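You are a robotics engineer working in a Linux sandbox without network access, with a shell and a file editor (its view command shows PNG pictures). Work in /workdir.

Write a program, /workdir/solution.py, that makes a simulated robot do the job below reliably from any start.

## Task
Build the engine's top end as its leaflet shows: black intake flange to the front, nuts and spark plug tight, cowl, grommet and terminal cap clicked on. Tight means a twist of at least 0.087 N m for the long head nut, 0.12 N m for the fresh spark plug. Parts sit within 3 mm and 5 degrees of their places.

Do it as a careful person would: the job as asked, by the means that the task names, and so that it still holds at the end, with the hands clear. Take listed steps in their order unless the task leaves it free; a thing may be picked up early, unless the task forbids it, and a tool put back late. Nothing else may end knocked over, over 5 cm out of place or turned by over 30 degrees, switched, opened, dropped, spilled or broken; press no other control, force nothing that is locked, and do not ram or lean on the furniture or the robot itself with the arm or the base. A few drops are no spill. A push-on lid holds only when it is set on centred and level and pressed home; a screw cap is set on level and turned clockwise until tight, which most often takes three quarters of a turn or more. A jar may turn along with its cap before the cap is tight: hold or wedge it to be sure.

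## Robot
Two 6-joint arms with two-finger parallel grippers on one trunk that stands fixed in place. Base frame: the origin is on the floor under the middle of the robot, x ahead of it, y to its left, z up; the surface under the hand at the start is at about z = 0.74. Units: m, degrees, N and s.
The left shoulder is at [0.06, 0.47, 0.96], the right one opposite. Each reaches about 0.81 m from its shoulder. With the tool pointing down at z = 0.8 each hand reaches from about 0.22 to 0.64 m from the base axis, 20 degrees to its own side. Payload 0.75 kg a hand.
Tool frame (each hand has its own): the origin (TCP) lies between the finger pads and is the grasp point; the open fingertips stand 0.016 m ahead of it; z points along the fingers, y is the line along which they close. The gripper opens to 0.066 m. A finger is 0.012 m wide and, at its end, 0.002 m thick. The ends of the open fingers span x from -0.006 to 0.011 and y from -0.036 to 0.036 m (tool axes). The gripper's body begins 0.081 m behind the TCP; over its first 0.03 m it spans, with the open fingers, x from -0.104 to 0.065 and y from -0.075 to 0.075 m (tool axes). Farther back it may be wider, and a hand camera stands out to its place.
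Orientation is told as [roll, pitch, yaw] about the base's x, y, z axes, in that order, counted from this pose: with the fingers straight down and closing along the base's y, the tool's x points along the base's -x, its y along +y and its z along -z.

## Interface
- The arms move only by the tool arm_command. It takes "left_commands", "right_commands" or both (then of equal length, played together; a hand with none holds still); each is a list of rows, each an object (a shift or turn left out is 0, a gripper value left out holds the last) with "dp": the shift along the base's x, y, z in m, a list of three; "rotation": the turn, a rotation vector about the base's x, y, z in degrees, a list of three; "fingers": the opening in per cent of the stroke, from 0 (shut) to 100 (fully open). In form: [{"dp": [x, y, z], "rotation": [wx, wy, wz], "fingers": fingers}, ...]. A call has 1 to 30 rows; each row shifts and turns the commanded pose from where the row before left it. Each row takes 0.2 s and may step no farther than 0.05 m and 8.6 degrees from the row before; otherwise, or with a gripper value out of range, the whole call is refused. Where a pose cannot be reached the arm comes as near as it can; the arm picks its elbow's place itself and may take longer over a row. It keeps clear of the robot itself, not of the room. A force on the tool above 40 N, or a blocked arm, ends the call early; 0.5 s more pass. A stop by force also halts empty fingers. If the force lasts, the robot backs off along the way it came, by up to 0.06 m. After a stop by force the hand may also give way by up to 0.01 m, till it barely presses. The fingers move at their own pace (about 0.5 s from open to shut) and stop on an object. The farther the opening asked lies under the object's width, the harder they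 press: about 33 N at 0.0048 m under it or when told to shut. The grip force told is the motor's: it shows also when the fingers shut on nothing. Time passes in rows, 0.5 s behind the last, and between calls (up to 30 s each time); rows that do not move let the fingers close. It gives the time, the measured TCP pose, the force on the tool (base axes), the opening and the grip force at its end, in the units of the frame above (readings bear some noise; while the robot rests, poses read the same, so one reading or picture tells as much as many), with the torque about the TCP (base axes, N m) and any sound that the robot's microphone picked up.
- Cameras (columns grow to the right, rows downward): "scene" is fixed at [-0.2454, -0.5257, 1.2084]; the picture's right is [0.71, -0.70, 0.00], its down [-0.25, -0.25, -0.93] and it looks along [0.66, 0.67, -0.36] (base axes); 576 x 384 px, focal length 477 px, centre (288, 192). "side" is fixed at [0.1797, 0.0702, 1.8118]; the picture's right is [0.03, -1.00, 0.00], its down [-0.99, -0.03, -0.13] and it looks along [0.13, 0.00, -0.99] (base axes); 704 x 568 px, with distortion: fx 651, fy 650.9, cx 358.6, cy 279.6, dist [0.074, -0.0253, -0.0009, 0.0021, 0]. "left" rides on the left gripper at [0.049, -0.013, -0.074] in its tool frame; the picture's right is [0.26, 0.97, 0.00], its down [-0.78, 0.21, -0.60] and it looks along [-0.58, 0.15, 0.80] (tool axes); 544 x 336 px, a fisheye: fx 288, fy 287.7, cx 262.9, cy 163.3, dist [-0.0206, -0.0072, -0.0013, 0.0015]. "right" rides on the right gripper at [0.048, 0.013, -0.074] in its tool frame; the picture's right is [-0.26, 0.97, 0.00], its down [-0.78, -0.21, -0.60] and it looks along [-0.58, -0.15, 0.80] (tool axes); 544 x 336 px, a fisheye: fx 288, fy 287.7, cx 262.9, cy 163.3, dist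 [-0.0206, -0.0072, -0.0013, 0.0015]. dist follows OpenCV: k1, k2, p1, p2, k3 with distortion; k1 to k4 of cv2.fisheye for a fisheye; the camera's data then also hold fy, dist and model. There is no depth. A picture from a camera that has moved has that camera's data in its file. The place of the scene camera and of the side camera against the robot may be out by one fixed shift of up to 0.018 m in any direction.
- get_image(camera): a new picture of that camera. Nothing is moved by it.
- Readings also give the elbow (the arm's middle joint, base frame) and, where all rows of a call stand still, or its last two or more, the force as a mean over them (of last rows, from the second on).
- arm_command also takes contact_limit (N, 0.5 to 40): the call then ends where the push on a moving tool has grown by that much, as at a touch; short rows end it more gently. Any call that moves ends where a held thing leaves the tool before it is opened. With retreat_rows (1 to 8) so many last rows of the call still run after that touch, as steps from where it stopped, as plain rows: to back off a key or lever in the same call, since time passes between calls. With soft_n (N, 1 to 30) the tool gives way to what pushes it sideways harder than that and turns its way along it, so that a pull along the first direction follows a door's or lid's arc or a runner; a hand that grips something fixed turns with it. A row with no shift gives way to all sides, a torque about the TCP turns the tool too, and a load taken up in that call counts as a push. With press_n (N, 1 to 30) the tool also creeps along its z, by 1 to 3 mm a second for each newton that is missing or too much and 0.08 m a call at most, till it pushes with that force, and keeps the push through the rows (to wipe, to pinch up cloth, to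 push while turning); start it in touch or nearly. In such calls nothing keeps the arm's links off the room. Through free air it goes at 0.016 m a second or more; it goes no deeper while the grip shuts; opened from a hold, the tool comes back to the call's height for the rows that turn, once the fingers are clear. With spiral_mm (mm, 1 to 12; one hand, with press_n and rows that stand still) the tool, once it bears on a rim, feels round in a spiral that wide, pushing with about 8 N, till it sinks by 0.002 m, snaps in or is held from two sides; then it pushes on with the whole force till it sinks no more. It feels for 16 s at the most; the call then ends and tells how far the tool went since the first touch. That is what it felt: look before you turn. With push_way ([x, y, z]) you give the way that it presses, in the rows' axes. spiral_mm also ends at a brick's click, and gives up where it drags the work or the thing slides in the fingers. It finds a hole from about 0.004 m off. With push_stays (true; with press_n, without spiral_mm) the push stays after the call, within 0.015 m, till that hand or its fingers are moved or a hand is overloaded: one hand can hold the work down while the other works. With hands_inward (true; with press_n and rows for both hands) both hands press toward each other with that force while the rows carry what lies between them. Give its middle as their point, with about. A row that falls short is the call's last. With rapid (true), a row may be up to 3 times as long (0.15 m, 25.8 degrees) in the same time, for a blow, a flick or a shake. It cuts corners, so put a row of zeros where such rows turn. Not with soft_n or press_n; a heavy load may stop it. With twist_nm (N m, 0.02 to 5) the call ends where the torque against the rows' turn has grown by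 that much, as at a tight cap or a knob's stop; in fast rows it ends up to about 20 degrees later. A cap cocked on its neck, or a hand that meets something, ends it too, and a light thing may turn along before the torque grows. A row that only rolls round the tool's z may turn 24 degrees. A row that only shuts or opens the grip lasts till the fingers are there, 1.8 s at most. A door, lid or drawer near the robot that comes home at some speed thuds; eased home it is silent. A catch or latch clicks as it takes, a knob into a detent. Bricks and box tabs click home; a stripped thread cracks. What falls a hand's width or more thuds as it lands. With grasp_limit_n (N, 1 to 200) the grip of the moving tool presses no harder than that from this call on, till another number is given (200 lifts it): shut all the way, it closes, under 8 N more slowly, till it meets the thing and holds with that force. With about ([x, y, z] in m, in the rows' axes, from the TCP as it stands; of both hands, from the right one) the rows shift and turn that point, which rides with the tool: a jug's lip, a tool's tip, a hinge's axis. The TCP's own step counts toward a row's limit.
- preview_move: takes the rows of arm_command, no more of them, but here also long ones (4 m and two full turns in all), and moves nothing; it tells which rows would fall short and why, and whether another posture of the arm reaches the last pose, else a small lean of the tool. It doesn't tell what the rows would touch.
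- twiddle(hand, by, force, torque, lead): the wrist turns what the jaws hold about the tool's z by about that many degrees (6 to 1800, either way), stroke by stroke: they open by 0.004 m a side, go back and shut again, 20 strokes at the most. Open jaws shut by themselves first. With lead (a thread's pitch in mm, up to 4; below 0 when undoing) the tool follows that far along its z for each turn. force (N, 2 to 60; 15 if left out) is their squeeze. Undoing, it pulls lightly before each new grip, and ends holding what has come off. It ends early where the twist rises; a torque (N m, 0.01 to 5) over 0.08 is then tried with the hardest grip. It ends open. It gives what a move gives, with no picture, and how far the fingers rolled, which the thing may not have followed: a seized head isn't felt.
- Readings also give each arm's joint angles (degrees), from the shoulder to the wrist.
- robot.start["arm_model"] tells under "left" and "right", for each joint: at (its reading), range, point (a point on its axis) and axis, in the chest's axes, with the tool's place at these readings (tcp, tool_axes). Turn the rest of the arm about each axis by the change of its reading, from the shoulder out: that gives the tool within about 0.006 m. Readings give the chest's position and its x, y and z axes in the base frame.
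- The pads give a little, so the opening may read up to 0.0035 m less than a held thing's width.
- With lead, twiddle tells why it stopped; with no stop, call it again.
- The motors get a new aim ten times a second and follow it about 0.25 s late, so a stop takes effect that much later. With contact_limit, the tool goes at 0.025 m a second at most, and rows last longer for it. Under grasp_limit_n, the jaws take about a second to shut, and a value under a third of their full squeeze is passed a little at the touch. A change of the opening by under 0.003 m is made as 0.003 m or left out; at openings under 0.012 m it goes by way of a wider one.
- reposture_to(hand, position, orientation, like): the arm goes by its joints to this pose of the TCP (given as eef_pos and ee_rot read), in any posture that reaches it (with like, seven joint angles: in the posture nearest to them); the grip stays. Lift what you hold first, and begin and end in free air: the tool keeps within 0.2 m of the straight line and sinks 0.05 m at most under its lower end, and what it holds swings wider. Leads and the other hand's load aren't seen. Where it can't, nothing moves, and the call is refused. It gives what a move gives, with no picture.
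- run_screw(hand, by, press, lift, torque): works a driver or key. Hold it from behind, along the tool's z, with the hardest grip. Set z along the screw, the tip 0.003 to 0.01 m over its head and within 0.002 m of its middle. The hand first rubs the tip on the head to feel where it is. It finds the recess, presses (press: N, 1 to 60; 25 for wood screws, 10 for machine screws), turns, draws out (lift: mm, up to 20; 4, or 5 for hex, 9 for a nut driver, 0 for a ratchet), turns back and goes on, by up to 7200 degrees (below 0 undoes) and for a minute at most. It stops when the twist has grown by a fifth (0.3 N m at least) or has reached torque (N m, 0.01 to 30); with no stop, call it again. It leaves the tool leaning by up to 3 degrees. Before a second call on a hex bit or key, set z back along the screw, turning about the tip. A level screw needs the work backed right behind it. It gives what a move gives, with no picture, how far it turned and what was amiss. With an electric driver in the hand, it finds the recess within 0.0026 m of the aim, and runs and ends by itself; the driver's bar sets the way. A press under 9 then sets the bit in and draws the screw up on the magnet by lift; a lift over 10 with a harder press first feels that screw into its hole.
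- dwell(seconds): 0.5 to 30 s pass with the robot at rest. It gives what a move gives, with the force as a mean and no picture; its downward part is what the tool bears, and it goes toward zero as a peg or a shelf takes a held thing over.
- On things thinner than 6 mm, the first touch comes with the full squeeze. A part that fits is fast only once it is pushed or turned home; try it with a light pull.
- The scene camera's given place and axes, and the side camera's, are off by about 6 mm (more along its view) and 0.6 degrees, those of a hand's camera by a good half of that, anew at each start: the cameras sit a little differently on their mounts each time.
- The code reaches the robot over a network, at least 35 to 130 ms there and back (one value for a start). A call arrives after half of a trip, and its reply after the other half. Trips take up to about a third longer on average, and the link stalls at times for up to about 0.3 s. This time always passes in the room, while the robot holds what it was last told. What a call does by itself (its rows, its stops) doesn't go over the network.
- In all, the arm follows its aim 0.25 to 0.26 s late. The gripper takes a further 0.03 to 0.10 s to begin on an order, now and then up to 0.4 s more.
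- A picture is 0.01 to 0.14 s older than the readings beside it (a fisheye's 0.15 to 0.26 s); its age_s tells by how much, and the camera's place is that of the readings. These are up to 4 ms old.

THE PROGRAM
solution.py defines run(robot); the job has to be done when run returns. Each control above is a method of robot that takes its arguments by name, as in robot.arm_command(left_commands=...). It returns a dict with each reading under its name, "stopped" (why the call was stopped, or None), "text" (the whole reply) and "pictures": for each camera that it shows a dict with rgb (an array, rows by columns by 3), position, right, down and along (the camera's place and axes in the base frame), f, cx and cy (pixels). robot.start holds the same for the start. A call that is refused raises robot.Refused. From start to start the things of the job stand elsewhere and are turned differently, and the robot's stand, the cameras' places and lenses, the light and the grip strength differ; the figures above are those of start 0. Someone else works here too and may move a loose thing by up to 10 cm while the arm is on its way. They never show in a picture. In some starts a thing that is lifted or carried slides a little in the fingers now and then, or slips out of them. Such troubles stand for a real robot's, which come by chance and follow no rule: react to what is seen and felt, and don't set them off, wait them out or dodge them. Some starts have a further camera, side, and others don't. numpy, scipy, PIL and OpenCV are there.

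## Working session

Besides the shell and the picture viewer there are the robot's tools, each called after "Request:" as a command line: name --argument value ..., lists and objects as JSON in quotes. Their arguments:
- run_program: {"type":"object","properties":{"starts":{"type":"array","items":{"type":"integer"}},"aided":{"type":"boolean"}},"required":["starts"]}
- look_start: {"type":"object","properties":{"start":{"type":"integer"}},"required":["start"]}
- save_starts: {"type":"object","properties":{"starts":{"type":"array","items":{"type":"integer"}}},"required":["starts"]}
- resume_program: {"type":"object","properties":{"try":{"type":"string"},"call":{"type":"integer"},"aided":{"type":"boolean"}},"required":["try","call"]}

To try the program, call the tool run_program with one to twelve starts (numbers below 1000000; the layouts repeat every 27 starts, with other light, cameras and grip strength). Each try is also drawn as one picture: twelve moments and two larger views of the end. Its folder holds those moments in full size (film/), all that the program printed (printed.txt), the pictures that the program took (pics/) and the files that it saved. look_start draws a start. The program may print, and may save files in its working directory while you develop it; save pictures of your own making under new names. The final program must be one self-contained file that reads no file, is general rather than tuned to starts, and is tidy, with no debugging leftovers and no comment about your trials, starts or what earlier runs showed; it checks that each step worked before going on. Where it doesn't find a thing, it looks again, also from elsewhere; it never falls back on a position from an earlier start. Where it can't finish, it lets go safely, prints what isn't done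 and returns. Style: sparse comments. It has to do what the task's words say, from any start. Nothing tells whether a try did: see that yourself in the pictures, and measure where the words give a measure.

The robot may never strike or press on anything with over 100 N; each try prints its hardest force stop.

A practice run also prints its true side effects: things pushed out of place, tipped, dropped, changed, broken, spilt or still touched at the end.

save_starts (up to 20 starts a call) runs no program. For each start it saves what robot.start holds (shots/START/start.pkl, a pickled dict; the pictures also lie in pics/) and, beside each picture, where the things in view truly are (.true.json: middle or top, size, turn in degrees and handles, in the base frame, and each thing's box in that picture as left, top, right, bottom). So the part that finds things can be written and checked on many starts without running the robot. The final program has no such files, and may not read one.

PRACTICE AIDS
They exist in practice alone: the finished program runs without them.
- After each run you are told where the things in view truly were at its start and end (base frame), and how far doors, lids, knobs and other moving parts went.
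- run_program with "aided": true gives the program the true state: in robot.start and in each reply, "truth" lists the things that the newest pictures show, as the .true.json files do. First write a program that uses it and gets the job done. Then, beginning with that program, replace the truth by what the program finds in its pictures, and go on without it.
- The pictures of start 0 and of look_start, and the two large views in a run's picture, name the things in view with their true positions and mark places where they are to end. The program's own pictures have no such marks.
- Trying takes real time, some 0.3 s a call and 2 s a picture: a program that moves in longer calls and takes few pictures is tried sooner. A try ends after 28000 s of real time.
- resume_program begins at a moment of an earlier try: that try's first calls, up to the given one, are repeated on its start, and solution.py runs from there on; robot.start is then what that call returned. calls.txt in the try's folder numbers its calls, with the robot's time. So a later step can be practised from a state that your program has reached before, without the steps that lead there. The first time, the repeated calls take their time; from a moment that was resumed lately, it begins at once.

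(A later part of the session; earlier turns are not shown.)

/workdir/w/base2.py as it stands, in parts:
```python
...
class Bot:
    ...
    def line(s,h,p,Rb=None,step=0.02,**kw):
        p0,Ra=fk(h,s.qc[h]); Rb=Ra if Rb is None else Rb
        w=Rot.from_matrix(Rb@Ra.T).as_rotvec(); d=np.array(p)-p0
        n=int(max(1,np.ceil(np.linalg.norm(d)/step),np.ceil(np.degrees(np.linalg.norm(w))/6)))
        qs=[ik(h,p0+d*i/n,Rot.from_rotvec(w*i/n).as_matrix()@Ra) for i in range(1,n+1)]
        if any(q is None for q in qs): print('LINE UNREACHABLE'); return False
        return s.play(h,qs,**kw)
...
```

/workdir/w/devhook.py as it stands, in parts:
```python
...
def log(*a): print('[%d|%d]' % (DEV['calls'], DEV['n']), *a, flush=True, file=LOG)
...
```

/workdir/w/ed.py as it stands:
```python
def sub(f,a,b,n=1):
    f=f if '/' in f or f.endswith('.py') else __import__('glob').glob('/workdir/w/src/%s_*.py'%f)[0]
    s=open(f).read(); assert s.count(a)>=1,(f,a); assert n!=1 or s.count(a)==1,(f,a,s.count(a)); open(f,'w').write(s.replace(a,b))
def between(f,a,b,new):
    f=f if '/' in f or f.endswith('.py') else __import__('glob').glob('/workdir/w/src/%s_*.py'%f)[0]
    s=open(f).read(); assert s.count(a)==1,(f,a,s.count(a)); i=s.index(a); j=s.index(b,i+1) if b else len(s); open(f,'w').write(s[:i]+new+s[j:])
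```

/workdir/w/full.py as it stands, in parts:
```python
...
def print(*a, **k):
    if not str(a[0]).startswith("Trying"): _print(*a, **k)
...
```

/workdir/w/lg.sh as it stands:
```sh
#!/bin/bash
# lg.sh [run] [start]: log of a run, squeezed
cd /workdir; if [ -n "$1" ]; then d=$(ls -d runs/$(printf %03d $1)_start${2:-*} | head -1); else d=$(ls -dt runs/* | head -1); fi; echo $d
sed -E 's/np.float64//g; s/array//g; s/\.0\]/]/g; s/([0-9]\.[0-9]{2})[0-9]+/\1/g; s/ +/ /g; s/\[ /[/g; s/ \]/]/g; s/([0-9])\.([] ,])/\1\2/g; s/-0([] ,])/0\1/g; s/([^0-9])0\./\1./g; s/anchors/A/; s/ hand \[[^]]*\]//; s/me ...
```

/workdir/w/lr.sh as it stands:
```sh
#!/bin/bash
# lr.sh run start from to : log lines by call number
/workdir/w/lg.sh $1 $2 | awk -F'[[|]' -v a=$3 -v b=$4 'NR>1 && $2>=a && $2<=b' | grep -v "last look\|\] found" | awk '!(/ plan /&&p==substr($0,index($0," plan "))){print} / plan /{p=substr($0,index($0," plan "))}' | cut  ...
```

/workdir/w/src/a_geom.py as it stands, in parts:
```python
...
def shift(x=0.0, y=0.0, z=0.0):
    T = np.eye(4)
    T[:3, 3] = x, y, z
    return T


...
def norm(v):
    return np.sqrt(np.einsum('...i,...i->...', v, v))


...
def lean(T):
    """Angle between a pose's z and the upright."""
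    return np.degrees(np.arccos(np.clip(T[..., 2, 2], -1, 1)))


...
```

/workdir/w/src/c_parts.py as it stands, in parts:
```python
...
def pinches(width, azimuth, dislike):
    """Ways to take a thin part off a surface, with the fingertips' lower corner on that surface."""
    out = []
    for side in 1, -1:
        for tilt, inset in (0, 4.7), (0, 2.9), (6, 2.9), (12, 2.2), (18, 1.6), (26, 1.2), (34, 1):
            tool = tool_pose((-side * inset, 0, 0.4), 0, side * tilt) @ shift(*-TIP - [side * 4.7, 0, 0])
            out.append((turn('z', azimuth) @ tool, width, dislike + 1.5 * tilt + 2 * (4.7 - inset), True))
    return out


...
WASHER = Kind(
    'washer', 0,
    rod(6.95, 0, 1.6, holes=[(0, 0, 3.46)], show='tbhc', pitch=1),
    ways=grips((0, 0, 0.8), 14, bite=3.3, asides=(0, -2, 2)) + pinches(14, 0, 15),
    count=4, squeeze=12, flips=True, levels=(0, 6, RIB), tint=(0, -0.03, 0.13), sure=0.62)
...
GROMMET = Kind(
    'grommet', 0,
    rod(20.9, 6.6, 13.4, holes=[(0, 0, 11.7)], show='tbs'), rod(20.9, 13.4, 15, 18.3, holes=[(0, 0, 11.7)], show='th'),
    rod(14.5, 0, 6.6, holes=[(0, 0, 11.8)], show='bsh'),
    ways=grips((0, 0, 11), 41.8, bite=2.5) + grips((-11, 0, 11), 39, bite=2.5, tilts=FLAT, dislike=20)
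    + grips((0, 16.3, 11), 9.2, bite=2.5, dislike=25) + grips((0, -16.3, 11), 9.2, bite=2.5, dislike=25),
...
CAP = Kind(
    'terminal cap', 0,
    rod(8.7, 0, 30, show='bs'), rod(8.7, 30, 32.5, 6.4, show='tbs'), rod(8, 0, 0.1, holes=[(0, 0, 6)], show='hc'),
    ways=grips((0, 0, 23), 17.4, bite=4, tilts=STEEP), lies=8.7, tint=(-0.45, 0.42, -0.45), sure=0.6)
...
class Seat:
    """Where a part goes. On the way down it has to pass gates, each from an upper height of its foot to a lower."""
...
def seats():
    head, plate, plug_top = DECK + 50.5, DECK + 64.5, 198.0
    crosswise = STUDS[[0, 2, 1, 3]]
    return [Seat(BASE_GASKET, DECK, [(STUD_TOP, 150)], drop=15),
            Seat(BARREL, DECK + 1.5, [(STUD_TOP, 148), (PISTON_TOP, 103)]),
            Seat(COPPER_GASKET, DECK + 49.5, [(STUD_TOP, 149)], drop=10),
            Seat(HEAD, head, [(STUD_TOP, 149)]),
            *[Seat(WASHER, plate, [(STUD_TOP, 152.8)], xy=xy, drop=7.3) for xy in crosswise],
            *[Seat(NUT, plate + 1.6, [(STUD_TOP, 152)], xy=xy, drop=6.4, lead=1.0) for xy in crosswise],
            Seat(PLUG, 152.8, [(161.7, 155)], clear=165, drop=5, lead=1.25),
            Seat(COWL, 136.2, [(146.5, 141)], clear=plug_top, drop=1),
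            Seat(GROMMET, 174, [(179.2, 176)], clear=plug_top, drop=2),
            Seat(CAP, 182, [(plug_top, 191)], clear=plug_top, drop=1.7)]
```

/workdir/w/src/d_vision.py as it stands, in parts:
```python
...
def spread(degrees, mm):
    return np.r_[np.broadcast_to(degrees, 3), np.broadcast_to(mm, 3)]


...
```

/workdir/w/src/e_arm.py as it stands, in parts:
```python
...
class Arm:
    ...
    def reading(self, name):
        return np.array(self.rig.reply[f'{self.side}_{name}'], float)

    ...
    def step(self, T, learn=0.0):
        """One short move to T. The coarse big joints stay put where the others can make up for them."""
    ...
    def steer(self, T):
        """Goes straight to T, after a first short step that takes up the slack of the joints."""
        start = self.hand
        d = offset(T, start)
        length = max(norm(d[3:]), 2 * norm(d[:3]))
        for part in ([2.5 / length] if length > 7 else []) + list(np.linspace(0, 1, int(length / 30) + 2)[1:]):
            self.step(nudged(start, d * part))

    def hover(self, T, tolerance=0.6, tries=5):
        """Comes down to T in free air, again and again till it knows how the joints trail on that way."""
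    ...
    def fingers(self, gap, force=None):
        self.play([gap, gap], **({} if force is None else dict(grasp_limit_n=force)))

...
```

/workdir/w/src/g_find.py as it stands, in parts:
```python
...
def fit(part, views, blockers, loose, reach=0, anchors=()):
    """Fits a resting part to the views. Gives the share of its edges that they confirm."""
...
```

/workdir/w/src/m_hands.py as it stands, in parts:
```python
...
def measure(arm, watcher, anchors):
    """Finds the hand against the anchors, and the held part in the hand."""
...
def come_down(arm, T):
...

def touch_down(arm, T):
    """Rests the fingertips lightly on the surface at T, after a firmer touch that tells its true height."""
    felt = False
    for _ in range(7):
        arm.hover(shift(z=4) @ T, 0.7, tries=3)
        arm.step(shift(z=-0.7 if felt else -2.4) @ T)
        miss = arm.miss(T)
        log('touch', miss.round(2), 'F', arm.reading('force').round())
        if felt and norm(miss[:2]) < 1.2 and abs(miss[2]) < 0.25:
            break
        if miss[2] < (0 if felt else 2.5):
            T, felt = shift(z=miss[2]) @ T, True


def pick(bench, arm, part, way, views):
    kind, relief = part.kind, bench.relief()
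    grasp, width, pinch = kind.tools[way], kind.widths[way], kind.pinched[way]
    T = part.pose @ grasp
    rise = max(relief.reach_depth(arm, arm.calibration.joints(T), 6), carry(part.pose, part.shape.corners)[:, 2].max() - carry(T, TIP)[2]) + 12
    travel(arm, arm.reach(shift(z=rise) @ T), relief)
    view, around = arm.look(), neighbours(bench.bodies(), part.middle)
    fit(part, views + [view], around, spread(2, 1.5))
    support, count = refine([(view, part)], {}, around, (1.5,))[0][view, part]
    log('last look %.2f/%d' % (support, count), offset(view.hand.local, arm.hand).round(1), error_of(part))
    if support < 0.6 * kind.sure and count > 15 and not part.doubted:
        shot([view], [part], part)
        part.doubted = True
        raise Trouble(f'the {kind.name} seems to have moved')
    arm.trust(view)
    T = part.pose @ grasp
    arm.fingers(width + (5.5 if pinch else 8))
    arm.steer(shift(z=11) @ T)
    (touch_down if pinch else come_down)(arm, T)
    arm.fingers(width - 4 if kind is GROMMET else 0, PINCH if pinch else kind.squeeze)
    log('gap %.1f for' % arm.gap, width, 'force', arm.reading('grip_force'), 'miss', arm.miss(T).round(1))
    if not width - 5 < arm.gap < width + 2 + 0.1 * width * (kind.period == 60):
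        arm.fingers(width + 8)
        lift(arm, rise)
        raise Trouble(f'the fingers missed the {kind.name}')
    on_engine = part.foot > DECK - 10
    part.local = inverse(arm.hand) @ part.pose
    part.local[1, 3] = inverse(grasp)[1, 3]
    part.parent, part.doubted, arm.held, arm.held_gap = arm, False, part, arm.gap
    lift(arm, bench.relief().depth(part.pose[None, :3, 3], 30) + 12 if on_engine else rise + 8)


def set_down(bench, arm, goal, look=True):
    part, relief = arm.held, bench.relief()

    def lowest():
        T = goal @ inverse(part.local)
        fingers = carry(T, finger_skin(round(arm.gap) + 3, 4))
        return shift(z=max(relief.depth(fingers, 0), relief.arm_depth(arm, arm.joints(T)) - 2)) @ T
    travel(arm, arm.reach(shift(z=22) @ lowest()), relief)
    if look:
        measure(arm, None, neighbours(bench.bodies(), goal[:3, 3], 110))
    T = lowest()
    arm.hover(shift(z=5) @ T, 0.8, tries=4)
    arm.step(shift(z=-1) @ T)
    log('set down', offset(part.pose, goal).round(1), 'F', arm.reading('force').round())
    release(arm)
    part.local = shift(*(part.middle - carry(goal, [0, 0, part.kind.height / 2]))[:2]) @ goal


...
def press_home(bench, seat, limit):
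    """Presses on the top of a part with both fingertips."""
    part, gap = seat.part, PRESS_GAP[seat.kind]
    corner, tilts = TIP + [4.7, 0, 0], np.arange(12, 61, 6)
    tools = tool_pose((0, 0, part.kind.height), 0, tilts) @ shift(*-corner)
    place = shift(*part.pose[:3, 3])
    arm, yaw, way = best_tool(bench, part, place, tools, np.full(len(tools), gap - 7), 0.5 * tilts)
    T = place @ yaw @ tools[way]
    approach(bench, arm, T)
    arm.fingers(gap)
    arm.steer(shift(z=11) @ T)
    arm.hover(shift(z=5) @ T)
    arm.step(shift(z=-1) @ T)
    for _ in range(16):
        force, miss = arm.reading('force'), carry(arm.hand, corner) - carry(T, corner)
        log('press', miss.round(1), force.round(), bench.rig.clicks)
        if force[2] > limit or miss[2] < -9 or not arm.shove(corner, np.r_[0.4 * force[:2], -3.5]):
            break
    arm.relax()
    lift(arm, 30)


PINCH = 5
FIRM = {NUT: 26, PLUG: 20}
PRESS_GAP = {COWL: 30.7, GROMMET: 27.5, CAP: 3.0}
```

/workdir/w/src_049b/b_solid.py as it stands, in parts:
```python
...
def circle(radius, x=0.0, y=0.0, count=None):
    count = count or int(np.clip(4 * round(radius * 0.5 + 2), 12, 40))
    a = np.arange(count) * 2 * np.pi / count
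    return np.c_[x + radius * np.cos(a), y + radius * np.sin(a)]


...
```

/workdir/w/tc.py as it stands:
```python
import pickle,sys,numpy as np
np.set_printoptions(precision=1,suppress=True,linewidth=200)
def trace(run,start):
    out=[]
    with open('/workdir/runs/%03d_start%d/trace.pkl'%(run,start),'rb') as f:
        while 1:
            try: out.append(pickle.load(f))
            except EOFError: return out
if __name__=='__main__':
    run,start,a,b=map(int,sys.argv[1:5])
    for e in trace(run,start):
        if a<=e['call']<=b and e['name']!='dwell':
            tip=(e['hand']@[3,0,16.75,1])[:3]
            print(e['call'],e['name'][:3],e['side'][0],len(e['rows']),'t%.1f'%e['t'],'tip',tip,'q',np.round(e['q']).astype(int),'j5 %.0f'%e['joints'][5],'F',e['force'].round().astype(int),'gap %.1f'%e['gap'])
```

```bash
cd /workdir; cat > w/pl.py <<'E'
import numpy as np,glob,sys
np.set_printoptions(precision=2,suppress=True,linewidth=200)
fs=sorted(glob.glob('runs/%03d_*/trials.txt'%int(sys.argv[1])))
D=np.concatenate([np.c_[np.loadtxt(f,ndmin=2),np.full(len(np.loadtxt(f,ndmin=2)),int(f.split('start')[1][:3]))] for f in fs])
N='side tilt depth target ia ya za ra pa F ib yb zb rb pb F2 g0 gf g1 g2 gf2 tz tt held start'.split()
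globals().update({n:D[:,i] for i,n in enumerate(N)})
ok=(tz>8)|((tz<-100)&(held>0))
def by(name,v,edges=None,m=None):
    m=np.ones(len(v),bool) if m is None else m
    k=v if edges is None else np.digitize(v,edges)
    print(name,' '.join('%s:%d/%d'%(u if edges is None else '<%s'%(edges+['∞'])[u],ok[m&(k==u)].sum(),(m&(k==u)).sum()) for u in np.unique(k[m])))
if __name__=='__main__':
    print(len(D),ok.sum(),(ok!=(held>0)).sum())
    for n in 'start side tilt depth target'.split(): by(n,globals()[n])
    for s in 1,-1:
      for t in np.unique(tilt): by('side %d tilt %d inset'%(s,t),ib,[-1,0,1,2,3,4,5],(tilt==t)&(side==s))
    by('roll',abs(rb),[.5,1,1.5,2,3,4]); by('F',F,[2,5,8,12,16]); by('F2',F2,[2,5,8,12,16]); by('g0',g0,[11,12,12.4,12.8,13.2,13.8,15])
E
python w/pl.py 51
```

```text
447 246 11
start 217.0:26/47 220.0:30/51 221.0:29/47 226.0:25/51 229.0:23/51 232.0:24/50 234.0:33/52 235.0:30/50 238.0:26/48
side -1.0:122/203 1.0:124/244
tilt 0.0:88/100 6.0:67/105 12.0:45/105 18.0:26/80 26.0:20/57
depth 1.0:86/161 2.0:67/126 3.5:93/160
target 10.0:89/153 11.2:85/156 11.8:72/138
side 1 tilt 0 inset <-1:1/1 <0:7/10 <1:3/5 <2:2/3 <3:12/12 <4:5/6 <5:7/7 <∞:0/1
side 1 tilt 6 inset <-1:4/5 <0:6/6 <1:4/6 <2:8/10 <3:2/5 <4:5/9 <5:1/8 <∞:1/6
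side 1 tilt 12 inset <-1:5/6 <0:7/11 <1:9/9 <2:1/6 <3:2/8 <4:4/11 <5:0/4 <∞:0/6
side 1 tilt 18 inset <-1:4/7 <0:2/2 <1:5/5 <2:5/11 <3:0/6 <4:0/7 <5:0/6 <∞:0/4
side 1 tilt 26 inset <-1:3/3 <0:5/5 <1:1/2 <2:2/6 <3:0/6 <4:1/8 <5:0/2 <∞:0/3
side -1 tilt 0 inset <-1:6/6 <0:6/6 <1:5/5 <2:5/5 <3:7/8 <4:7/8 <5:8/8 <∞:7/9
side -1 tilt 6 inset <-1:7/8 <0:7/7 <1:10/11 <2:2/3 <3:3/6 <4:3/8 <5:2/5 <∞:2/2
side -1 tilt 12 inset <-1:10/11 <0:3/4 <1:2/5 <2:2/6 <3:0/5 <4:0/3 <5:0/6 <∞:0/4
side -1 tilt 18 inset <-1:1/2 <0:2/5 <1:6/7 <2:1/6 <3:0/3 <4:0/4 <5:0/3 <∞:0/2
side -1 tilt 26 inset <-1:2/2 <0:2/3 <1:2/3 <2:1/2 <3:1/3 <4:0/3 <5:0/3 <∞:0/3
roll <0.5:212/382 <1:34/64 <1.5:0/1
F <2:4/7 <5:45/85 <8:88/156 <12:72/132 <16:32/58 <∞:5/9
F2 <2:10/26 <5:57/123 <8:94/159 <12:75/118 <16:9/18 <∞:1/3
g0 <11:0/36 <12:7/42 <12.4:52/96 <12.8:140/200 <13.2:29/47 <13.8:17/22 <15:1/4
```

```bash
cd /workdir; cat > /tmp/a.py <<'E'
import sys; sys.argv=['',51]; sys.path.insert(0,'w')
from pl import *
import cv2
im=np.full((520,1250,3),255,np.uint8)
for j,t in enumerate((11.8,11.2,10)):
    x0=150+j*410
    for v in range(-3,7): cv2.line(im,(x0+v*38,0),(x0+v*38,500),(225,225,225) if v else (150,150,150)); cv2.putText(im,str(v),(x0+v*38-5,515),0,.45,(0,0,0))
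    for i in np.flatnonzero(target==t):
        c=(int(x0+ib[i]*38),int(430-pb[i]*14)); col=(0,160,0) if ok[i] else (0,0,255) if gf[i]>2.5 and g0[i]>t+.3 else (255,0,0)
        cv2.circle(im,c,5,col,-1 if side[i]>0 else 2)
    cv2.putText(im,'target %.1f'%t,(x0,14),0,.5,(0,0,0))
for v in range(-4,30,4): cv2.putText(im,str(v),(0,435-v*14),0,.45,(0,0,0))
cv2.imwrite('w/m.png',im)
m=(ib<1.2)|(tilt==0)
for n in 'target depth tilt side start'.split(): by(n,globals()[n],None,m)
by('y',abs(ya),[.5,1,1.5,2],m); by('F',F,[2,5,8,12,16],m); by('F2',F2,[2,5,8,12,16],m)
print('fail'); print(np.c_[side,tilt,depth,target,ia,ya,za,F,ib,yb,zb,rb,pb,F2,g0,gf,g1,g2][m&~ok&(tilt<7)].round(1))
print('tilt after',np.histogram(np.minimum(tt,180-tt)[ok],[0,2,5,10,20,45,91])[0])
E
python /tmp/a.py | sed -E 's/ +/ /g; s/\. / /g'
```

```text
target 10.0:72/87 11.2:74/86 11.8:56/71
depth 1.0:71/85 2.0:55/66 3.5:76/93
tilt 0.0:88/100 6.0:40/45 12.0:37/48 18.0:21/31 26.0:16/20
side -1.0:105/125 1.0:97/119
start 217.0:22/24 220.0:23/26 221.0:22/26 226.0:24/32 229.0:19/28 232.0:20/24 234.0:29/32 235.0:25/28 238.0:18/24
y <0.5:120/139 <1:56/69 <1.5:16/25 <2:5/5 <∞:5/6
F <2:3/4 <5:37/43 <8:73/86 <12:62/77 <16:23/29 <∞:4/5
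F2 <2:9/11 <5:49/61 <8:75/91 <12:60/70 <16:8/10 <∞:1/1
fail
[[ 1 0 3.5 11.8 0.2 1 -0 12.2 -0.3 0.9 -0 0.3 0.2 10.2 12.8 4.3 12.8 12.8]
 [ 1 0 2 11.8 -0.2 -1 -0.4 4.6 0.3 -1 -0.4 -0.2 -0.1 3.5 10.2 0 10.2 10.2]
 [ 1 6 3.5 11.2 -0.3 0.5 -0.5 10.7 0.8 4.1 -0.1 0.7 5.8 6 12.5 11.4 9 10.9]
 [-1 0 2 11.8 4 -0.5 0.4 11 6 1.8 0.3 -0.3 -0.6 12.6 12.7 6.5 12.7 10.6]
 [-1 6 1 10 0.1 0.6 -0.3 5.6 0.4 1 -0.3 0.3 5.9 6.1 12.3 16.8 10.6 10.6]
 [ 1 0 3.5 11.8 3.9 -3.2 1.3 7.1 3.9 -3.1 1.3 -0.6 -0 8.9 12.3 1.5 12.1 12.1]
 [ 1 0 1 11.2 -0.9 0.1 -0.2 5.7 -0.2 1.9 -0.2 -0.2 0.1 7 11.4 0.6 11.2 11.2]
 [ 1 0 3.5 10 0.3 -0.3 -0.5 14 -0.6 1.6 -0.4 -0.1 -0.2 13 11.2 2.6 10.4 10.4]
 [-1 0 1 10 3.6 0.1 1.2 6.9 3.6 -1.2 1 -0 0 6.6 10.1 0.9 9.8 9.8]
 [ 1 0 1 11.8 1.4 0 1.6 6.2 1 0.8 1.6 -0 0.4 9.6 12.6 1.4 12.3 12.3]
 [-1 6 3.5 11.8 0 0.8 -0.1 7.9 -1.2 2.9 -0.1 0.9 6.4 5.1 12.6 4.2 11.5 11.5]
 [ 1 0 1 10 5 1.5 1.1 4.9 5.4 2 1.2 0.6 -0.2 5.2 10.1 0.6 9.8 9.8]
 [ 1 6 1 10 -1.6 -0 -0.3 8.1 -1.4 0.9 -0.4 -0.1 6.2 7.5 10.4 2.3 9.5 9.5]
 [ 1 0 3.5 11.8 -0 0.4 0 9.4 0.1 2.4 0.1 -0.2 0.6 6.1 11.8 0.3 11.8 11.8]
 [-1 0 1 11.2 2.1 -0.3 -0.4 5.1 2.4 0.6 0.1 0.1 -0.3 6.3 13.4 8.3 13.4 10.9]
 [ 1 6 2 11.8 0.3 0.4 -0.9 4.4 0.2 0 -0.8 0.2 6.1 2.5 12.7 3.7 11.7 11.7]
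 [-1 0 3.5 11.2 4.6 0.7 1.2 10.3 5.3 1.4 1.7 -0.2 -0.5 11.1 12.3 1.8 11.5 11.5]]
tilt after [229 15 2 0 0 0]
```

View /workdir/w/m.png

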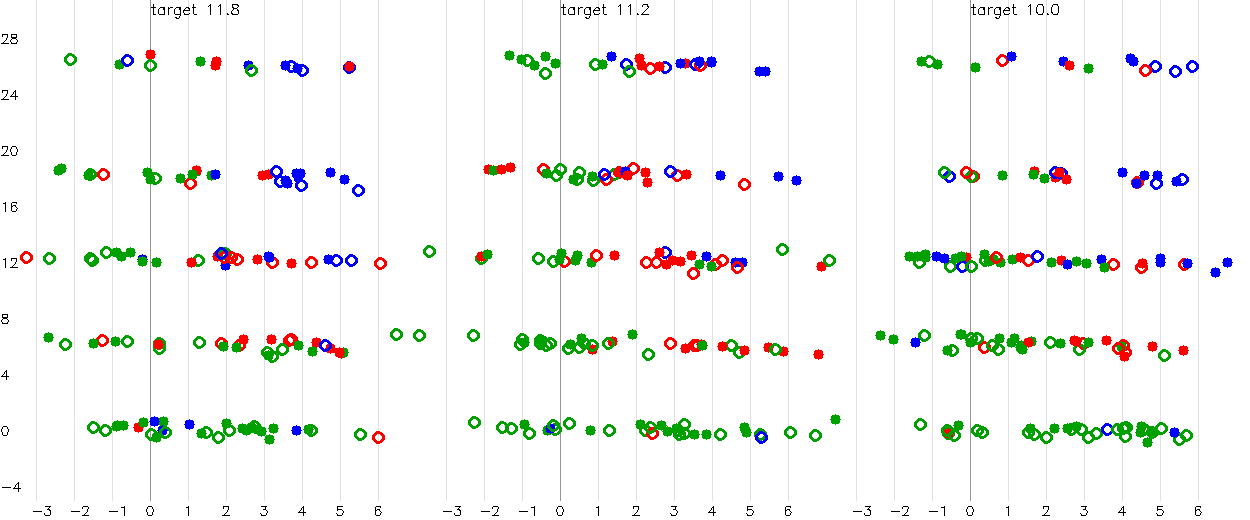

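```bash
cd /workdir; cat > /tmp/b.py <<'E'
import sys; sys.path.insert(0,'w'); from tc import *
for s in (220,221,217,238,228):
    T=trace(51,s)
    for i,e in enumerate(T):
        if e['stopped'] and 'force' in e['stopped']:
            f=lambda e:'%.1f/%d'%(min((e['hand']@[x,0,16.75,1])[2] for x in(-1.7,7.7)),e['force'][2])
            print(s,e['call'],e['stopped'].split('limit at ')[1][:4],e['name'][:3],len(e['rows']),[f(x) for x in T[i-3:i+1]],'gap %.1f'%e['gap'],e['q'].round())
E
python /tmp/b.py; for s in 219 231 228; do w/lg.sh 51 $s | awk '/deliver 14/{on=1} on' | grep -v "last look\|\] found" | awk '!(/ plan /&&p==substr($0,index($0," plan "))){print} / plan /{p=substr($0,index($0," plan "))}' | sed -E 's/ A [. 0-9]+ grip \[[^]]*\]//' | cut -c1-130; done
```

```text
220 1538 62 N rep 0 ['5.3/1', '-0.4/9', '-0.4/5', '5.8/0'] gap 12.2 [ 35.  31. 107. -11.  40.  97.]
221 436 40 N rep 0 ['3.8/1', '-0.3/13', '-0.4/10', '2.4/0'] gap 8.6 [ 29.  26. 118.  -6.  42. 153.]
221 848 50 N rep 0 ['4.9/2', '0.2/16', '0.5/11', '3.3/1'] gap 9.3 [ 36.  23. 130. -43.  22. -96.]
221 1000 40 N arm 2 ['9.9/-2', '5.1/1', '0.2/9', '0.7/5'] gap 12.3 [  18.   24.  126.   36.   32. -108.]
217 303 46 N arm 17 ['44.3/1', '43.8/-1', '43.8/-1', '32.2/1'] gap 65.9 [ 38.  26. 111.  -1.  44. 111.]
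217 417 40 N arm 2 ['10.3/1', '4.2/0', '-0.0/12', '0.5/5'] gap 11.5 [  45.   27.  118.  -21.   28. -117.]
217 435 54 N arm 18 ['44.6/0', '44.2/1', '43.9/1', '30.2/2'] gap 65.6 [ 31.  26. 114.  30.  38. -98.]
217 1251 40 N rep 0 ['3.9/1', '-0.1/12', '-0.2/8', '4.3/1'] gap 10.2 [ 37.  30. 111.  10.  39. -89.]
238 326 40 N rep 0 ['4.4/1', '0.2/4', '0.1/4', '2.9/0'] gap 8.8 [ 39.  37.  97.   9.  42. 121.]
238 701 40 N arm 2 ['11.1/1', '3.4/1', '0.0/7', '0.1/3'] gap 12.7 [ 42.  35. 102.   5.  30.  -7.]
238 1572 40 N arm 2 ['10.5/2', '3.2/1', '0.2/12', '1.8/5'] gap 9.5 [ 39.  35. 101.  15.  34. -45.]
228 825 43 N arm 1 ['189.4/18', '189.3/22', '189.3/26', '189.9/2'] gap 27.7 [-45.  45.  43.  -3.  73.   1.]
[917|173] === deliver 14 grommet t=1051 real 2593
[917|173] plan grommet right cost 8 direct 8 pick 8 way 14 w 41.8 end 0 tilt 24 
[926|175] examine grommet right [((.9), ([-.08, .2 , .18]), 0)] TRUE[97 -93 7] err[.1 -.3 -.4] tilt 0
[930|176] TROUBLE the grommet seems to have moved
[930|176] LATE
[798|153] === deliver 14 grommet t=1008 real 1960
[798|153] plan grommet right cost 130 direct 130 pick 130 way 23 w 39.0 end 0 tilt 42 
[807|155] examine grommet right [((.97), ([-.29, .72, .21]), 1)] TRUE[118 -43 7] err[.6 1 -.2] tilt 0
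[807|155] plan grommet right cost 76 direct 76 pick 75 way 23 w 39.0 end 0 tilt 42 
[825|156] at grasp [-1.1 -1.2 -1.7] F [-5 -5 2]
[830|156] at grasp [-.6 -1.2 -1.2] F [-3 -2 3]
[835|156] at grasp [.8 -.4 .8] F [-3 -3 2]
[836|156] STOP arm_command stopped in row 2 (right hand): the held thing left the tool; the commanded pose is now the Md one []
[836|156] gap 36.3 for 39.0 force 2.5 miss [1.6 1.5 1.4]
[837|156] STOP reposture_to stopped (right hand): the held thing left the tool; the commanded pose is now the Md one []
[837|156] TROUBLE the grommet slipped from the fingers
[841|156] === deliver 14 grommet t=1056 real 1997
[854|159] plan grommet right cost 175 direct 175 pick 174 way 24 w 39.0 end 0 tilt 48 
[863|161] examine grommet right [((.97), ([-.13, .34, .11]), 1)] TRUE[120 -40 7] err[.1 1 -.3] tilt 0
[863|161] plan grommet right cost 180 direct 180 pick 179 way 24 w 39.0 end 0 tilt 48 
[877|162] at grasp [-2 0 -2] F [-3 -2 2]
[884|162] at grasp [-.6 .1 -.4] F [-4 -3 2]
[885|162] gap 35.9 for 39.0 force 3.4 miss [1.5 1.3 .9]
[892|162] watch [200 30 -76 0] 43
[897|164] M .52/89 .68/111 at [-.1 -1.2 213.4] lean 1.8 gap 35.9 F [0 0 0] TRUE[0 0 221] err[.1 -1.1 -.1] tilt 1
[902|166] M .62/102 .78/122 at [1 -.2 186.2] lean 1.7 gap 39.7 F [0 -1 1] TRUE[0 0 194] err[.7 -.2 -.3] tilt 1
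[908|166] hover [-.1 -.3 .2 -.1 0 3.6]
[912|168] M .80/83 .85/112 at [.4 .7 175] lean .7 gap 40.1 F [-1 0 3] TRUE[0 1 183] err[.4 -.3 -.5] tilt 0
[920|170] check grommet .83 [.3 -.4 1.1] lean 1.0 yaw 44 TRUE[0 1 183] err[.4 -.9 -.4] tilt 0
[920|170] best tool left 6 yaw 315 tilt 12
[927|171] approach [.4 0 -.9 -.2 -1 -.2]
[932|171] press [.4 -.2 1.5] [-2 1 4] 1
[933|171] press [.4 -.1 1] [2 -2 14] 1
[934|171] press [.3 .2 1] [0 0 17] 1
[935|171] SOUND {} ['heard: snap']
[935|171] press [0 .4 .3] [3 -4 22] 2
[936|171] press [.1 .4 .2] [-2 1 26] 2
[937|171] press [.1 .4 .1] [3 -2 37] 2
[941|171] doubt .00 [.3 -.4 0] 0
[953|173] check grommet .81 [0 -.3 0] lean .5 yaw 44 TRUE[0 1 181] err[.2 -.8 .5] tilt 0
[953|173] === deliver 15 terminal cap t=1179 real 2171
[953|173] plan terminal cap right cost 13 direct 13 pick 12 way 29 w 17.4 end 0 tilt 36 
[962|175] examine terminal cap right [((.87), ([-.7 , -.2 , .13]), 1)] TRUE[65 -165 16] err[-.6 -.2 .1] tilt 0
[972|176] at grasp [1.1 .7 .6] F [-4 -2 2]
[973|176] gap 16.3 for 17.4 force 33.1 miss [1.2 1.5 1.1]
[978|176] watch [200 30 -106 0] 42
[983|178] M .65/48 .78/63 at [-.9 -1.4 213.3] lean 1.3 gap 16.3 F [0 0 -2] TRUE[0 -1 229] err[-.6 -.3 .6] tilt 0
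[987|180] M .73/48 .69/64 at [.3 -1.9 206.1] lean 2.1 gap 16.3 F [5 8 0] TRUE[1 0 222] err[-.5 -1.4 .3] tilt 2
[991|180] hover [.2 .4 -.3 .1 -.4 4]
[995|182] M .73/49 .76/63 at [.2 .1 191.5] lean .9 gap 16.3 F [-1 -2 2] TRUE[1 1 207] err[-.5 -1 .7] tilt 4
[1000|184] M .69/48 .73/63 at [.2 -.1 191.2] lean .2 gap 16.3 F [-1 0 8] TRUE[1 1 207] err[-.7 -1.1 .5] tilt 4
[1000|184] TROUBLE the terminal cap sticks on its way down
[1007|184] set down [.3 -.7 -.1 1.8 1.5 1.3] F [-1 -1 2]
[1011|184] === deliver 15 terminal cap t=1244 real 2279
[1011|184] plan terminal cap right cost 12 direct 12 pick 12 way 29 w 17.4 end 0 tilt 36 
[1022|186] examine terminal cap right [((.92), ([.99, .61, -.1]), 1)] TRUE[97 -102 16] err[-.5 -.5 .2] tilt 0
[1036|187] at grasp [0 -.1 -.8] F [-3 -3 1]
[1037|187] gap 16.5 for 17.4 force 33.3 miss [-.1 .6 -.3]
[1042|187] watch [200 30 -106 0] 41
[1047|189] M .67/46 .80/65 at [-.6 -1.7 212.4] lean 1.2 gap 16.5 F [-3 -5 -2] TRUE[0 0 228] err[-.3 -1.5 .7] tilt 0
[1051|191] M .66/47 .80/66 at [-1 -1.3 205.9] lean 2.5 gap 16.5 F [6 7 1] TRUE[0 1 221] err[-.6 -1.7 1.2] tilt 1
[1053|191] hover [0 .1 -.1 0 0 2.6]
[1057|193] M .67/48 .77/65 at [-.5 -.5 193.2] lean .7 gap 16.5 F [1 4 1] TRUE[0 1 209] err[-.3 -1.4 .5] tilt 4
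[1062|195] M .76/37 .71/56 at [.4 1.4 184.3] lean 4.3 gap 16.5 F [2 3 2] TRUE[0 1 200] err[-.1 -.7 .5] tilt 4
[1070|197] check terminal cap .69 [-.2 .1 2] lean 1.5 yaw 60 TRUE[1 1 200] err[-.7 -.8 .3] tilt 0
[1070|197] best tool left 6 yaw 315 tilt 12
[1077|198] approach [.7 .2 -1.3 -.4 -1.3 .6]
[1084|198] press [.4 -.4 2.6] [4 -4 6] 2
[1085|198] press [.6 -.7 2.5] [2 -2 10] 2
[1086|198] press [.4 -.6 2.3] [0 0 14] 2
[1087|198] press [-.3 .4 2] [-2 2 16] 2
[1088|198] SOUND {} ['heard: snap']
[1088|198] press [-.1 .6 1.6] [3 -3 19] 3
[1089|198] press [.3 .1 1.5] [3 -3 26] 3
[1090|198] press [.4 .2 1.4] [-1 0 33] 3
[1094|198] doubt .00 [-.2 .1 0] 0
[1106|200] check terminal cap .71 [0 -.4 .6] lean .8 yaw 62 TRUE[0 1 198] err[.1 -1.2 .9] tilt 0
[732|139] === deliver 14 grommet t=1002 real 2354
[732|139] plan grommet right cost 11 direct 11 pick 9 way 15 w 41.8 end 0 tilt 30 
[741|141] examine grommet right [((.91), ([-.09, .3 , .04]), 0)] TRUE[75 -113 7] err[.6 -.1 -.3] tilt 0
[754|142] at grasp [-.1 -.3 -.3] F [-1 0 2]
[755|142] gap 37.1 for 41.8 force 3.1 miss [.1 -.4 -.1]
[759|142] watch [200 30 -106 -40] 48
[764|144] M .46/98 .47/104 at [-.6 -.7 216.7] lean 1.8 gap 37.1 F [-4 -6 -2] TRUE[0 -1 224] err[-.5 .1 .2] tilt 0
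[769|146] M .75/102 .61/116 at [2.2 -1.6 189.8] lean 2.3 gap 40.3 F [3 3 0] TRUE[1 -1 197] err[1 -.4 .3] tilt 2
[773|146] hover [-.2 .1 0 -.5 .2 2.5]
[777|148] M .71/95 .68/112 at [0 0 178.7] lean .5 gap 40.3 F [3 3 1] TRUE[-1 0 186] err[1 .1 .2] tilt 0
[784|148] hover [-.2 -.4 .4 -.8 .5 4]
[788|150] M .74/88 .73/106 at [.5 -.5 175.4] lean .6 gap 40.3 F [1 -1 4] TRUE[0 0 183] err[.4 -.4 -.1] tilt 0
[796|152] check grommet .67 [.2 .1 1.3] lean .8 yaw 43 TRUE[0 0 183] err[.5 0 -.2] tilt 0
[796|152] best tool left 9 yaw 315 tilt 18
[803|153] approach [-.7 -.7 0 -.9 .3 0]
[816|153] press [.1 -.2 2.3] [7 -7 1] 1
[817|153] press [1.4 -1.4 2.2] [4 -6 5] 1
[818|153] press [1.8 -2 1.9] [2 -2 8] 1
[819|153] press [1.6 -1.8 1.7] [-2 2 9] 1
[820|153] SOUND {} ['heard: snap']
[820|153] press [1.3 -1.6 .6] [6 -3 14] 2
[821|153] press [1.2 -1.6 .5] [1 0 14] 2
[822|153] press [1.3 -1.5 .4] [-2 1 18] 2
[823|153] press [.8 -1.3 .3] [0 -1 22] 2
[824|153] press [.9 -1.2 .3] [4 -4 27] 2
[825|153] STOP arm_command stopped in row 1 (left hand): the force on the tool passed its limit at 43 N (the readings are from aft
[829|153] doubt .00 [.2 .1 0] 0
[841|155] check grommet .81 [-.2 0 .1] lean .5 yaw 43 TRUE[0 0 181] err[.2 -.3 .6] tilt 0
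[841|155] LATE
```

```bash
cd /workdir; python w/tc.py 51 217 296 305 | cut -c1-130; w/lr.sh 51 217 150 310 150 | grep -v "examine\|grasp"; w/lg.sh 51 217 | grep "found cowl\|found nut"; cat > /tmp/b.py <<'E'
import sys; sys.path.insert(0,'w'); from tc import *
for s in (220,221,217,238,234,229,232):
    T=trace(51,s)
    for i,e in enumerate(T):
        if e['stopped'] and 'force' in e['stopped'] and e['gap']<20:
            g=[x['rows'][0]['fingers']*.66 for x in T[i-2:i+1] if x['rows'] and 'fingers' in x['rows'][0]]
            print(e['stopped'].split('limit at ')[1][:2],e['name'][:3],np.round(g,1),'tilt %.0f'%np.degrees(np.arccos(-T[i-1]['hand'][2,2])),end='; ')
E
python /tmp/b.py
```

```text
296 rep r 0 t367.3 tip [ -81.1 -271.3   42.7] q [ 28  21 119  29  38 -78] j5 38 F [-2 -2  1] gap 65.9
299 arm r 13 t371.7 tip [ -75.  -255.1   44.9] q [ 34  28 104  10  54   7] j5 54 F [-3 -1  1] gap 65.9
300 rep r 0 t372.4 tip [ -76.4 -255.1   44.4] q [ 34  28 104  10  55   7] j5 55 F [ 2  2 -2] gap 65.9
303 arm r 17 t378.0 tip [ -73.6 -256.1   32.2] q [ 38  26 111  -1  44 111] j5 44 F [-2 -1  1] gap 65.9
304 arm r 2 t379.0 tip [ -73.6 -256.1   32.2] q [ 38  26 111  -1  44 110] j5 44 F [1 1 1] gap 65.9
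305 rep r 0 t379.8 tip [ -74.5 -256.9   34.3] q [ 38  25 111  -1  44 110] j5 44 F [ 0  0 -2] gap 65.9
[192|46] spot [-80 -255] 38.07
[217|49] gap 13.4 for 14 force 9.8 miss [.3 .4 -1.3]
[224|50] M .82/61 A .77 grip [1.3 -7.2 .3 -1.6 -.5 2.9] at [-76.5 -251.4 22.6] lean 7.6 gap 13.4 F [-2 -1 0] TRUE[-78 -252 26] err[1.4 .5 -2.6] tilt 1
[233|50] set down [-.3 .1 .6 -1.1 -.5 1.3] F [-3 -3 7]
[260|53] STOP reposture_to stopped (right hand): the held thing left the tool; the commanded pose is now the Md one []
[285|57] STOP arm_command stopped in row 2 (right hand): the held thing left the tool; the commanded pose is now the Md one []
[303|60] STOP arm_command stopped in row 17 (right hand): the force on the tool passed its limit at 46 N (the readings are from after the stop); the c
[303|60] TROUBLE the right arm was stopped on its way
[192|46] found cowl [((.85), ([-7, -225, 21]), 0)]
[192|46] found nut [((.72), ([-74, -90, 5]), 91), ((.7), ([-86, -303, 5]), 90), ((.65), ([-99, -132, 8]), 2), ((.6), ([-91, -213, 8]), 1)]
62 rep [11.8] tilt 6; 40 rep [10.] tilt 5; 50 rep [11.2] tilt 19; 40 arm [11.8] tilt 18; 40 arm [11.2] tilt 13; 40 rep [10.] tilt 6; 40 rep [10.] tilt 6; 40 arm [11.8] tilt 12; 40 arm [10.] tilt 12; 40 arm [11.8] tilt 12; 40 arm [10.] tilt 12; 40 arm [10.] tilt 12; 40 arm [11.2] tilt 18; 40 rep [10.] tilt 6; 
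```

```bash
cd /workdir; cat > /tmp/e.py <<'E'
import sys; sys.path.insert(0,'w')
from ed import *
sub('c','''(0, 4.7), (0, 2.9), (6, 2.9), (12, 2.2), (18, 1.6), (26, 1.2), (34, 1):''','''(0, 3.7), (0, 2.2), (6, 0.5), (12, 0), (18, 0), (26, -0.5), (34, -0.5):''')
sub('c','''dislike + 1.5 * tilt + 2 * (4.7 - inset), True''','''dislike + 1.5 * tilt + 5 * (3.7 - inset), True''')
sub('c','''Seat(CAP, 182, [(plug_top, 191)]''','''Seat(CAP, 182, [(190.5, 184.5)]''')
between('m','def touch_down(','def pick(','''def touch_down(arm, T):
    """Rests the fingertips on the surface at T."""
    depth = 1.8
    for _ in range(5):
        arm.hover(shift(z=3.5) @ T, 0.7, tries=3)
        arm.step(shift(z=-depth) @ T)
        miss = arm.miss(T)
        log('touch', miss.round(2), 'F', arm.reading('force').round())
        if miss[2] < 0.9 - depth:
            depth += 0.8
        elif norm(miss[:2]) < 1.2:
            break


''')
sub('m','''    arm.fingers(width + (5.5 if pinch else 8))
    arm.steer(shift(z=11) @ T)
    (touch_down if pinch else come_down)(arm, T)
    arm.fingers(width - 4 if kind is GROMMET else 0, PINCH if pinch else kind.squeeze)
''','''    arm.fingers(width + (5.5 if pinch else 8))
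    arm.steer(shift(z=11) @ T)
    if pinch:
        touch_down(arm, T)
        arm.fingers(width - (3 if kind is WASHER else 1.6), 200)  # a limit would stall the fingers on the surface
    else:
        come_down(arm, T)
        arm.fingers(width - 4 if kind is GROMMET else 0, kind.squeeze)
''')
sub('m','PINCH = 5\n','')
sub('m','''    fit(part, views + [view], around, spread(2, 1.5))
''','''    fit(part, views + [view], around, spread(2 if lean(part.pose) % 180 > 0.1 else [0.01, 0.01, 2], 1.5))
''')
sub('m','''    if look:
        measure(''','''    if look and part.kind is not WASHER:
        measure(''')
sub('m','''        if force[2] > limit or''','''        if force[2] > (20 if bench.rig.clicks > seat.clicks else limit) or''')
E
python /tmp/e.py; cat w/src/g_find.py | sed -n 1,87p; grep -n "^def \|^[A-Z_]* =" w/src/a_geom.py | tr '\n' ';' | cut -c1-1500; grep -A6 "^def spread\|^def lean\|^def offset\|^def nudged" w/src/*.py | cut -d- -f2- | grep -v '^$' | cut -c1-150
```

```text
# ---------------------------------------------------------------- finding things

CELL = 2
GROUND = np.stack(np.meshgrid(*[np.arange(c, c + n, CELL) for c, n in zip(Relief.CORNER, Relief.SIZE)], indexing='ij'), -1)


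def cell(point):
    return tuple(np.clip(np.round((point[:2] - Relief.CORNER) / CELL).astype(int), 0, np.array(GROUND.shape[:2]) - 1))


def footprints(views):
    """The cells of the table that the views show, and those of them where something stands."""
    seen, bare = np.zeros((2,) + GROUND.shape[:2])
    for view in views:
        near = norm(GROUND - view.eye[:2]) < 330
        points = np.c_[GROUND[near], np.full(near.sum(), 3)]
        uv, weight = view.project(points), norm(points - view.eye) ** -2.0
        seen[near] += weight * view.shows(uv)
        bare[near] += weight * view.at(view.bare, uv)
    return seen > 0, (seen > 0) & (bare <= 0.35 * seen)


def covered(bodies, margin=0):
    mask = np.zeros(GROUND.shape[:2], np.uint8)
    for body in bodies:
        for solid in body.shape.solids:
            cells = (carry(body.pose, solid.corners)[:, :2] - Relief.CORNER) / CELL
            cv2.fillConvexPoly(mask, cv2.convexHull(np.round(cells[:, ::-1]).astype(np.int32)), 1)
    return widened(mask, margin // CELL) > 0


def nearest_views(views, point, count):
    around = point + np.r_[np.eye(3), -np.eye(3)] * 4
    views = sorted(views, key=lambda view: norm(view.eye - point))
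    return list(islice((view for view in views if view.shows(view.project(around)).all()), count))


def neighbours(bodies, point, reach=130):
    return [body for body in bodies if norm(body.pose[:2, 3] - point[:2]) < reach]


def play(kind):
    return min(7 + kind.radius / 5, 14)


def box_grid(step, *reaches):
    return np.stack(np.meshgrid(*[square_grid(reach, step)[0, :, 1] for reach in reaches], indexing='ij'), -1)


def slid(part, views, blockers, grid, lenient=0.0):
    """Shifts a part to the point of this grid where its edges match the views best. Gives that match."""
    total, count, axes = np.zeros(grid.shape[:3]) - 1e-6 * norm(grid), 10, (part.pose @ inverse(part.local))[:3, :3]
    for view in views:
        edges = view.outline(part, blockers)
        if len(edges) > 8:
            here, *moved = view.project(part.middle + np.r_[np.zeros((1, 3)), axes.T])
            scores = view.matches(part.pose, edges, grid @ (moved - here))
            total += len(edges) * (scores + lenient * (maximum_filter(scores, 3) - scores))
            count += len(edges)
    part.local = shift(*grid.reshape(-1, 3)[total.argmax()]) @ part.local
    return total.max() / count


def search(part, views, blockers, guesses, grid, loose):
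    """Finds a part near one of these poses, the nearer to the first the likelier. Gives the share of its edges that show."""
    pairs, reaches = [(view, part) for view in views], (7, 5, 4, 3) * (part.kind is not WASHER) + (2, 2, 1.5, 1.5)

    def doubt():
        return norm(offset(part.local, guesses[0]) / spread(600, 150))

    def fitted(guess):
        part.local = guess
        support = share(refine(pairs, {part: (guess, loose)}, blockers, reaches)[0])
        return support - doubt(), support, part.local

    def moved(guess):
        part.local = guess
        return slid(part, views, blockers, grid) - doubt() / 2, part.local
    fits = [fitted(guesses[0])]
    if part.parent is None or fits[0][0] < part.kind.sure + 0.2:
        fits += [fitted(pose) for _, pose in sorted(map(moved, guesses), key=lambda m: -m[0])[:5]]
    _, support, part.local = max(fits, key=lambda f: f[0] - (part.parent is not None and not between_pads(part.shape, f[2], views[0].gap)))
    return support


25:def shift(x=0.0, y=0.0, z=0.0):;31:def turn(axis, degrees):;41:def inverse(T):;45:def carry(T, points):;49:def nudged(T, d):;57:def offset(A, B):;63:def norm(v):;67:def unit(v):;71:def heading(v):;75:def lean(T):;80:def wrapped(degrees, period=360.0):;84:DOWN = turn('y', 180);91:JOINT_LOW = np.array([-170, -95, 25, -165, 12, -168]);92:JOINT_HIGH = np.array([170, 68, 165, 165, 121, 168]);95:def links(q):;103:def joints_for(T):;118:def joint_margin(q):;122:def weight_torques(q):;
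w/src/a_geom.py:def nudged(T, d):
    """T turned about its own origin by d[:3] (degrees) and shifted by d[3:], both in the parent's axes."""
    out = T.copy()
    out[:3, :3] = cv2.Rodrigues(np.radians(np.array(d[:3], float)))[0] @ T[:3, :3]
    out[:3, 3] += d[3:]
    return out
-
w/src/a_geom.py:def offset(A, B):
    """The nudge that takes B to A."""
    rotation = Rotation.from_matrix(A[..., :3, :3] @ np.swapaxes(B[..., :3, :3], -1, -2))
    return np.concatenate([rotation.as_rotvec(degrees=True), A[..., :3, 3] - B[..., :3, 3]], -1)
def norm(v):
-
w/src/a_geom.py:def lean(T):
    """Angle between a pose's z and the upright."""
    return np.degrees(np.arccos(np.clip(T[..., 2, 2], -1, 1)))
def wrapped(degrees, period=360.0):
    return (degrees + period / 2) % period - period / 2
-
w/src/d_vision.py:def spread(degrees, mm):
    return np.r_[np.broadcast_to(degrees, 3), np.broadcast_to(mm, 3)]
def share(support):
    shares, counts = np.reshape(list(support.values()), (-1, 2)).T
    return shares @ counts / max(counts.sum(), 1)
```

```bash
cd /workdir; sed -n 101,175p w/src/g_find.py; for s in 216 223 240; do w/lg.sh 50 $s | grep "found washer \[" | cut -c1-220; done
```

```text
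        edges = view.outline(part)
        P = carry(part.pose, edges[:, :3])
        side = unit(np.cross(P - view.eye, edges[:, 3:] @ part.pose[:3, :3].T))
        P = np.r_[P + 1.5 * side, P - 1.5 * side]
        tints.append(view.at(view.tints, view.project(P[hidden(part, P + 60 * unit(P - view.eye), view.eye)])))
    wanted = part.kind.tint
    return (np.abs(np.median(np.concatenate(tints), 0) - wanted) < [0.7, 0.15, 0.12] + [0, 0.3, 0.45] * np.abs(wanted)).all()


def intake_evidence(barrel, views, blockers):
    """Above 0 where the views show the orange intake port on the side where the barrel's frame has it."""
    total = 0.0
    for side in 1, -1:
        port = carry(barrel.pose, [(-34.5 * side, y, 24 + z) for y, z in circle(2, count=4)])
        for view in views:
            facing, uv = unit(view.eye - port[0]) @ barrel.pose[:3, 0] * -side, view.project(port)
            if facing > 0.3 and view.shows(uv).all() and not any(hidden(b, port, view.eye).any() for b in blockers if b is not barrel):
                _, red, blue = view.at(view.tints, uv).mean(0)
                total += side * facing * np.clip(red - blue - 0.35, -0.3, 0.6)
    return total


def placements(kind, ground):
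    """Every way that a thing of this kind could rest on these cells, roughly."""
    half = int(max(kind.radius, kind.height) / CELL) + 2
    i, j = cell(np.zeros(2))
    for rest in kind.rests:
        outline = covered([Part(kind, rest)])[i - half:i + half + 1, j - half:j + half + 1].astype(np.float32)
        cover = cv2.filter2D(ground.astype(np.float32), -1, outline / outline.sum(), borderType=cv2.BORDER_CONSTANT)
        points, cover = GROUND[cover > 0.5], cv2.GaussianBlur(cover, (0, 0), 2)[cover > 0.5]
        while len(points):
            point = points[cover.argmax()]
            yield shift(*point) @ rest
            others = np.abs(points - point).max(1) > 1.3 * play(kind)
            others &= (cover > cover.max() - 0.1) | (norm(points - point) > 0.8 * half * CELL)
            points, cover = points[others], cover[others]


def rests_on(part, relief):
    """Whether a part would lie on what is under it, neither sunk into it nor in the air."""
    points = carry(part.pose, part.shape.corners * [0.6, 0.6, 1])
    return relief.depth(points, 0) < 2.5 and relief.depth(points - [0, 0, 4], 0) > 0


def detect(kind, poses, views, bodies, allowed, count=1):
    """The best things of this kind that the views show near these poses, each with the share of its edges that show."""
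    parts, grid = [Part(kind, pose) for pose in poses], box_grid(play(kind) / 11.01, play(kind), play(kind), 0)

    def match(part, looks):
        return slid(part, nearest_views(views, part.middle, looks), neighbours(bodies, part.middle, 90) * (kind is RAILS), grid, 0.5)
    if len(parts) > 300 * count:
        parts = sorted(parts, key=lambda part: -match(Part(kind, part.pose), 1))[:150 * count]
    fitted, hands = [], [view.hand.local for view in views]
    for part in sorted(parts, key=lambda part: -match(part, 3))[:100 * count]:
        if len(fitted) < 6 + 5 * count and sum(norm(part.middle - other.middle) < 8 for _, other in fitted) < 5 and allowed(part):
            seen_by = nearest_views(views, part.middle, 4)
            loose = spread([6, 6, 5] if kind.height < 3 else [1.5, 1.5, 5], [3, 3, 0.6])
            fitted.append((fit(part, seen_by, neighbours(bodies, part.middle), loose) if seen_by else 0, part))
            for view, hand in zip(views, hands):
                view.hand.local = hand
    best = []
    for support, part in sorted(fitted, key=lambda f: -f[0]):
        if support > kind.sure and all(norm((part.middle - other.middle)[:2]) > 1.5 * kind.radius for _, other in best):
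            best.append((support, part))
    return best[:count]


def opened(mask, radius):
    disc = cv2.getStructuringElement(cv2.MORPH_ELLIPSE, (2 * (radius // CELL) + 1,) * 2)
    return cv2.morphologyEx(mask.astype(np.uint8), cv2.MORPH_OPEN, disc) > 0


def without_shadows(taken, known):
    """The taken cells but for the known ones and the scraps that hang on to these."""
    labels = cv2.connectedComponents(opened(taken & ~known, 4).astype(np.uint8))[1]
[188|45] found washer [((.94), ([-159, -171, 7]), 4), ((.83), ([-157, -235, 10]), 25), ((.81), ([-155, -281, 11]), 48), ((.81), ([-156, -203, 16]), 2)]
[188|45] found washer [((.96), ([-155, -291, 16]), 7), ((.91), ([-159, -218, 7]), 4), ((.84), ([-156, -159, 16]), 2)]
[749|145] found washer [((.94), ([-161, -219, 7]), 4)]
[801|152] found washer [((.97), ([-162, -219, 7]), 3)]
[975|177] found washer []
[1049|194] found washer []
[1064|197] found washer []
[1079|200] found washer []
[1092|203] found washer []
[1105|206] found washer []
[1118|209] found washer []
[1131|212] found washer []
[1144|215] found washer []
[1159|218] found washer []
[1235|236] found washer []
[188|45] found washer [((1.0), ([-155, -291, 16]), 2), ((.99), ([-153, -260, 7]), 1), ((.95), ([-162, -159, 16]), 3)]
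```

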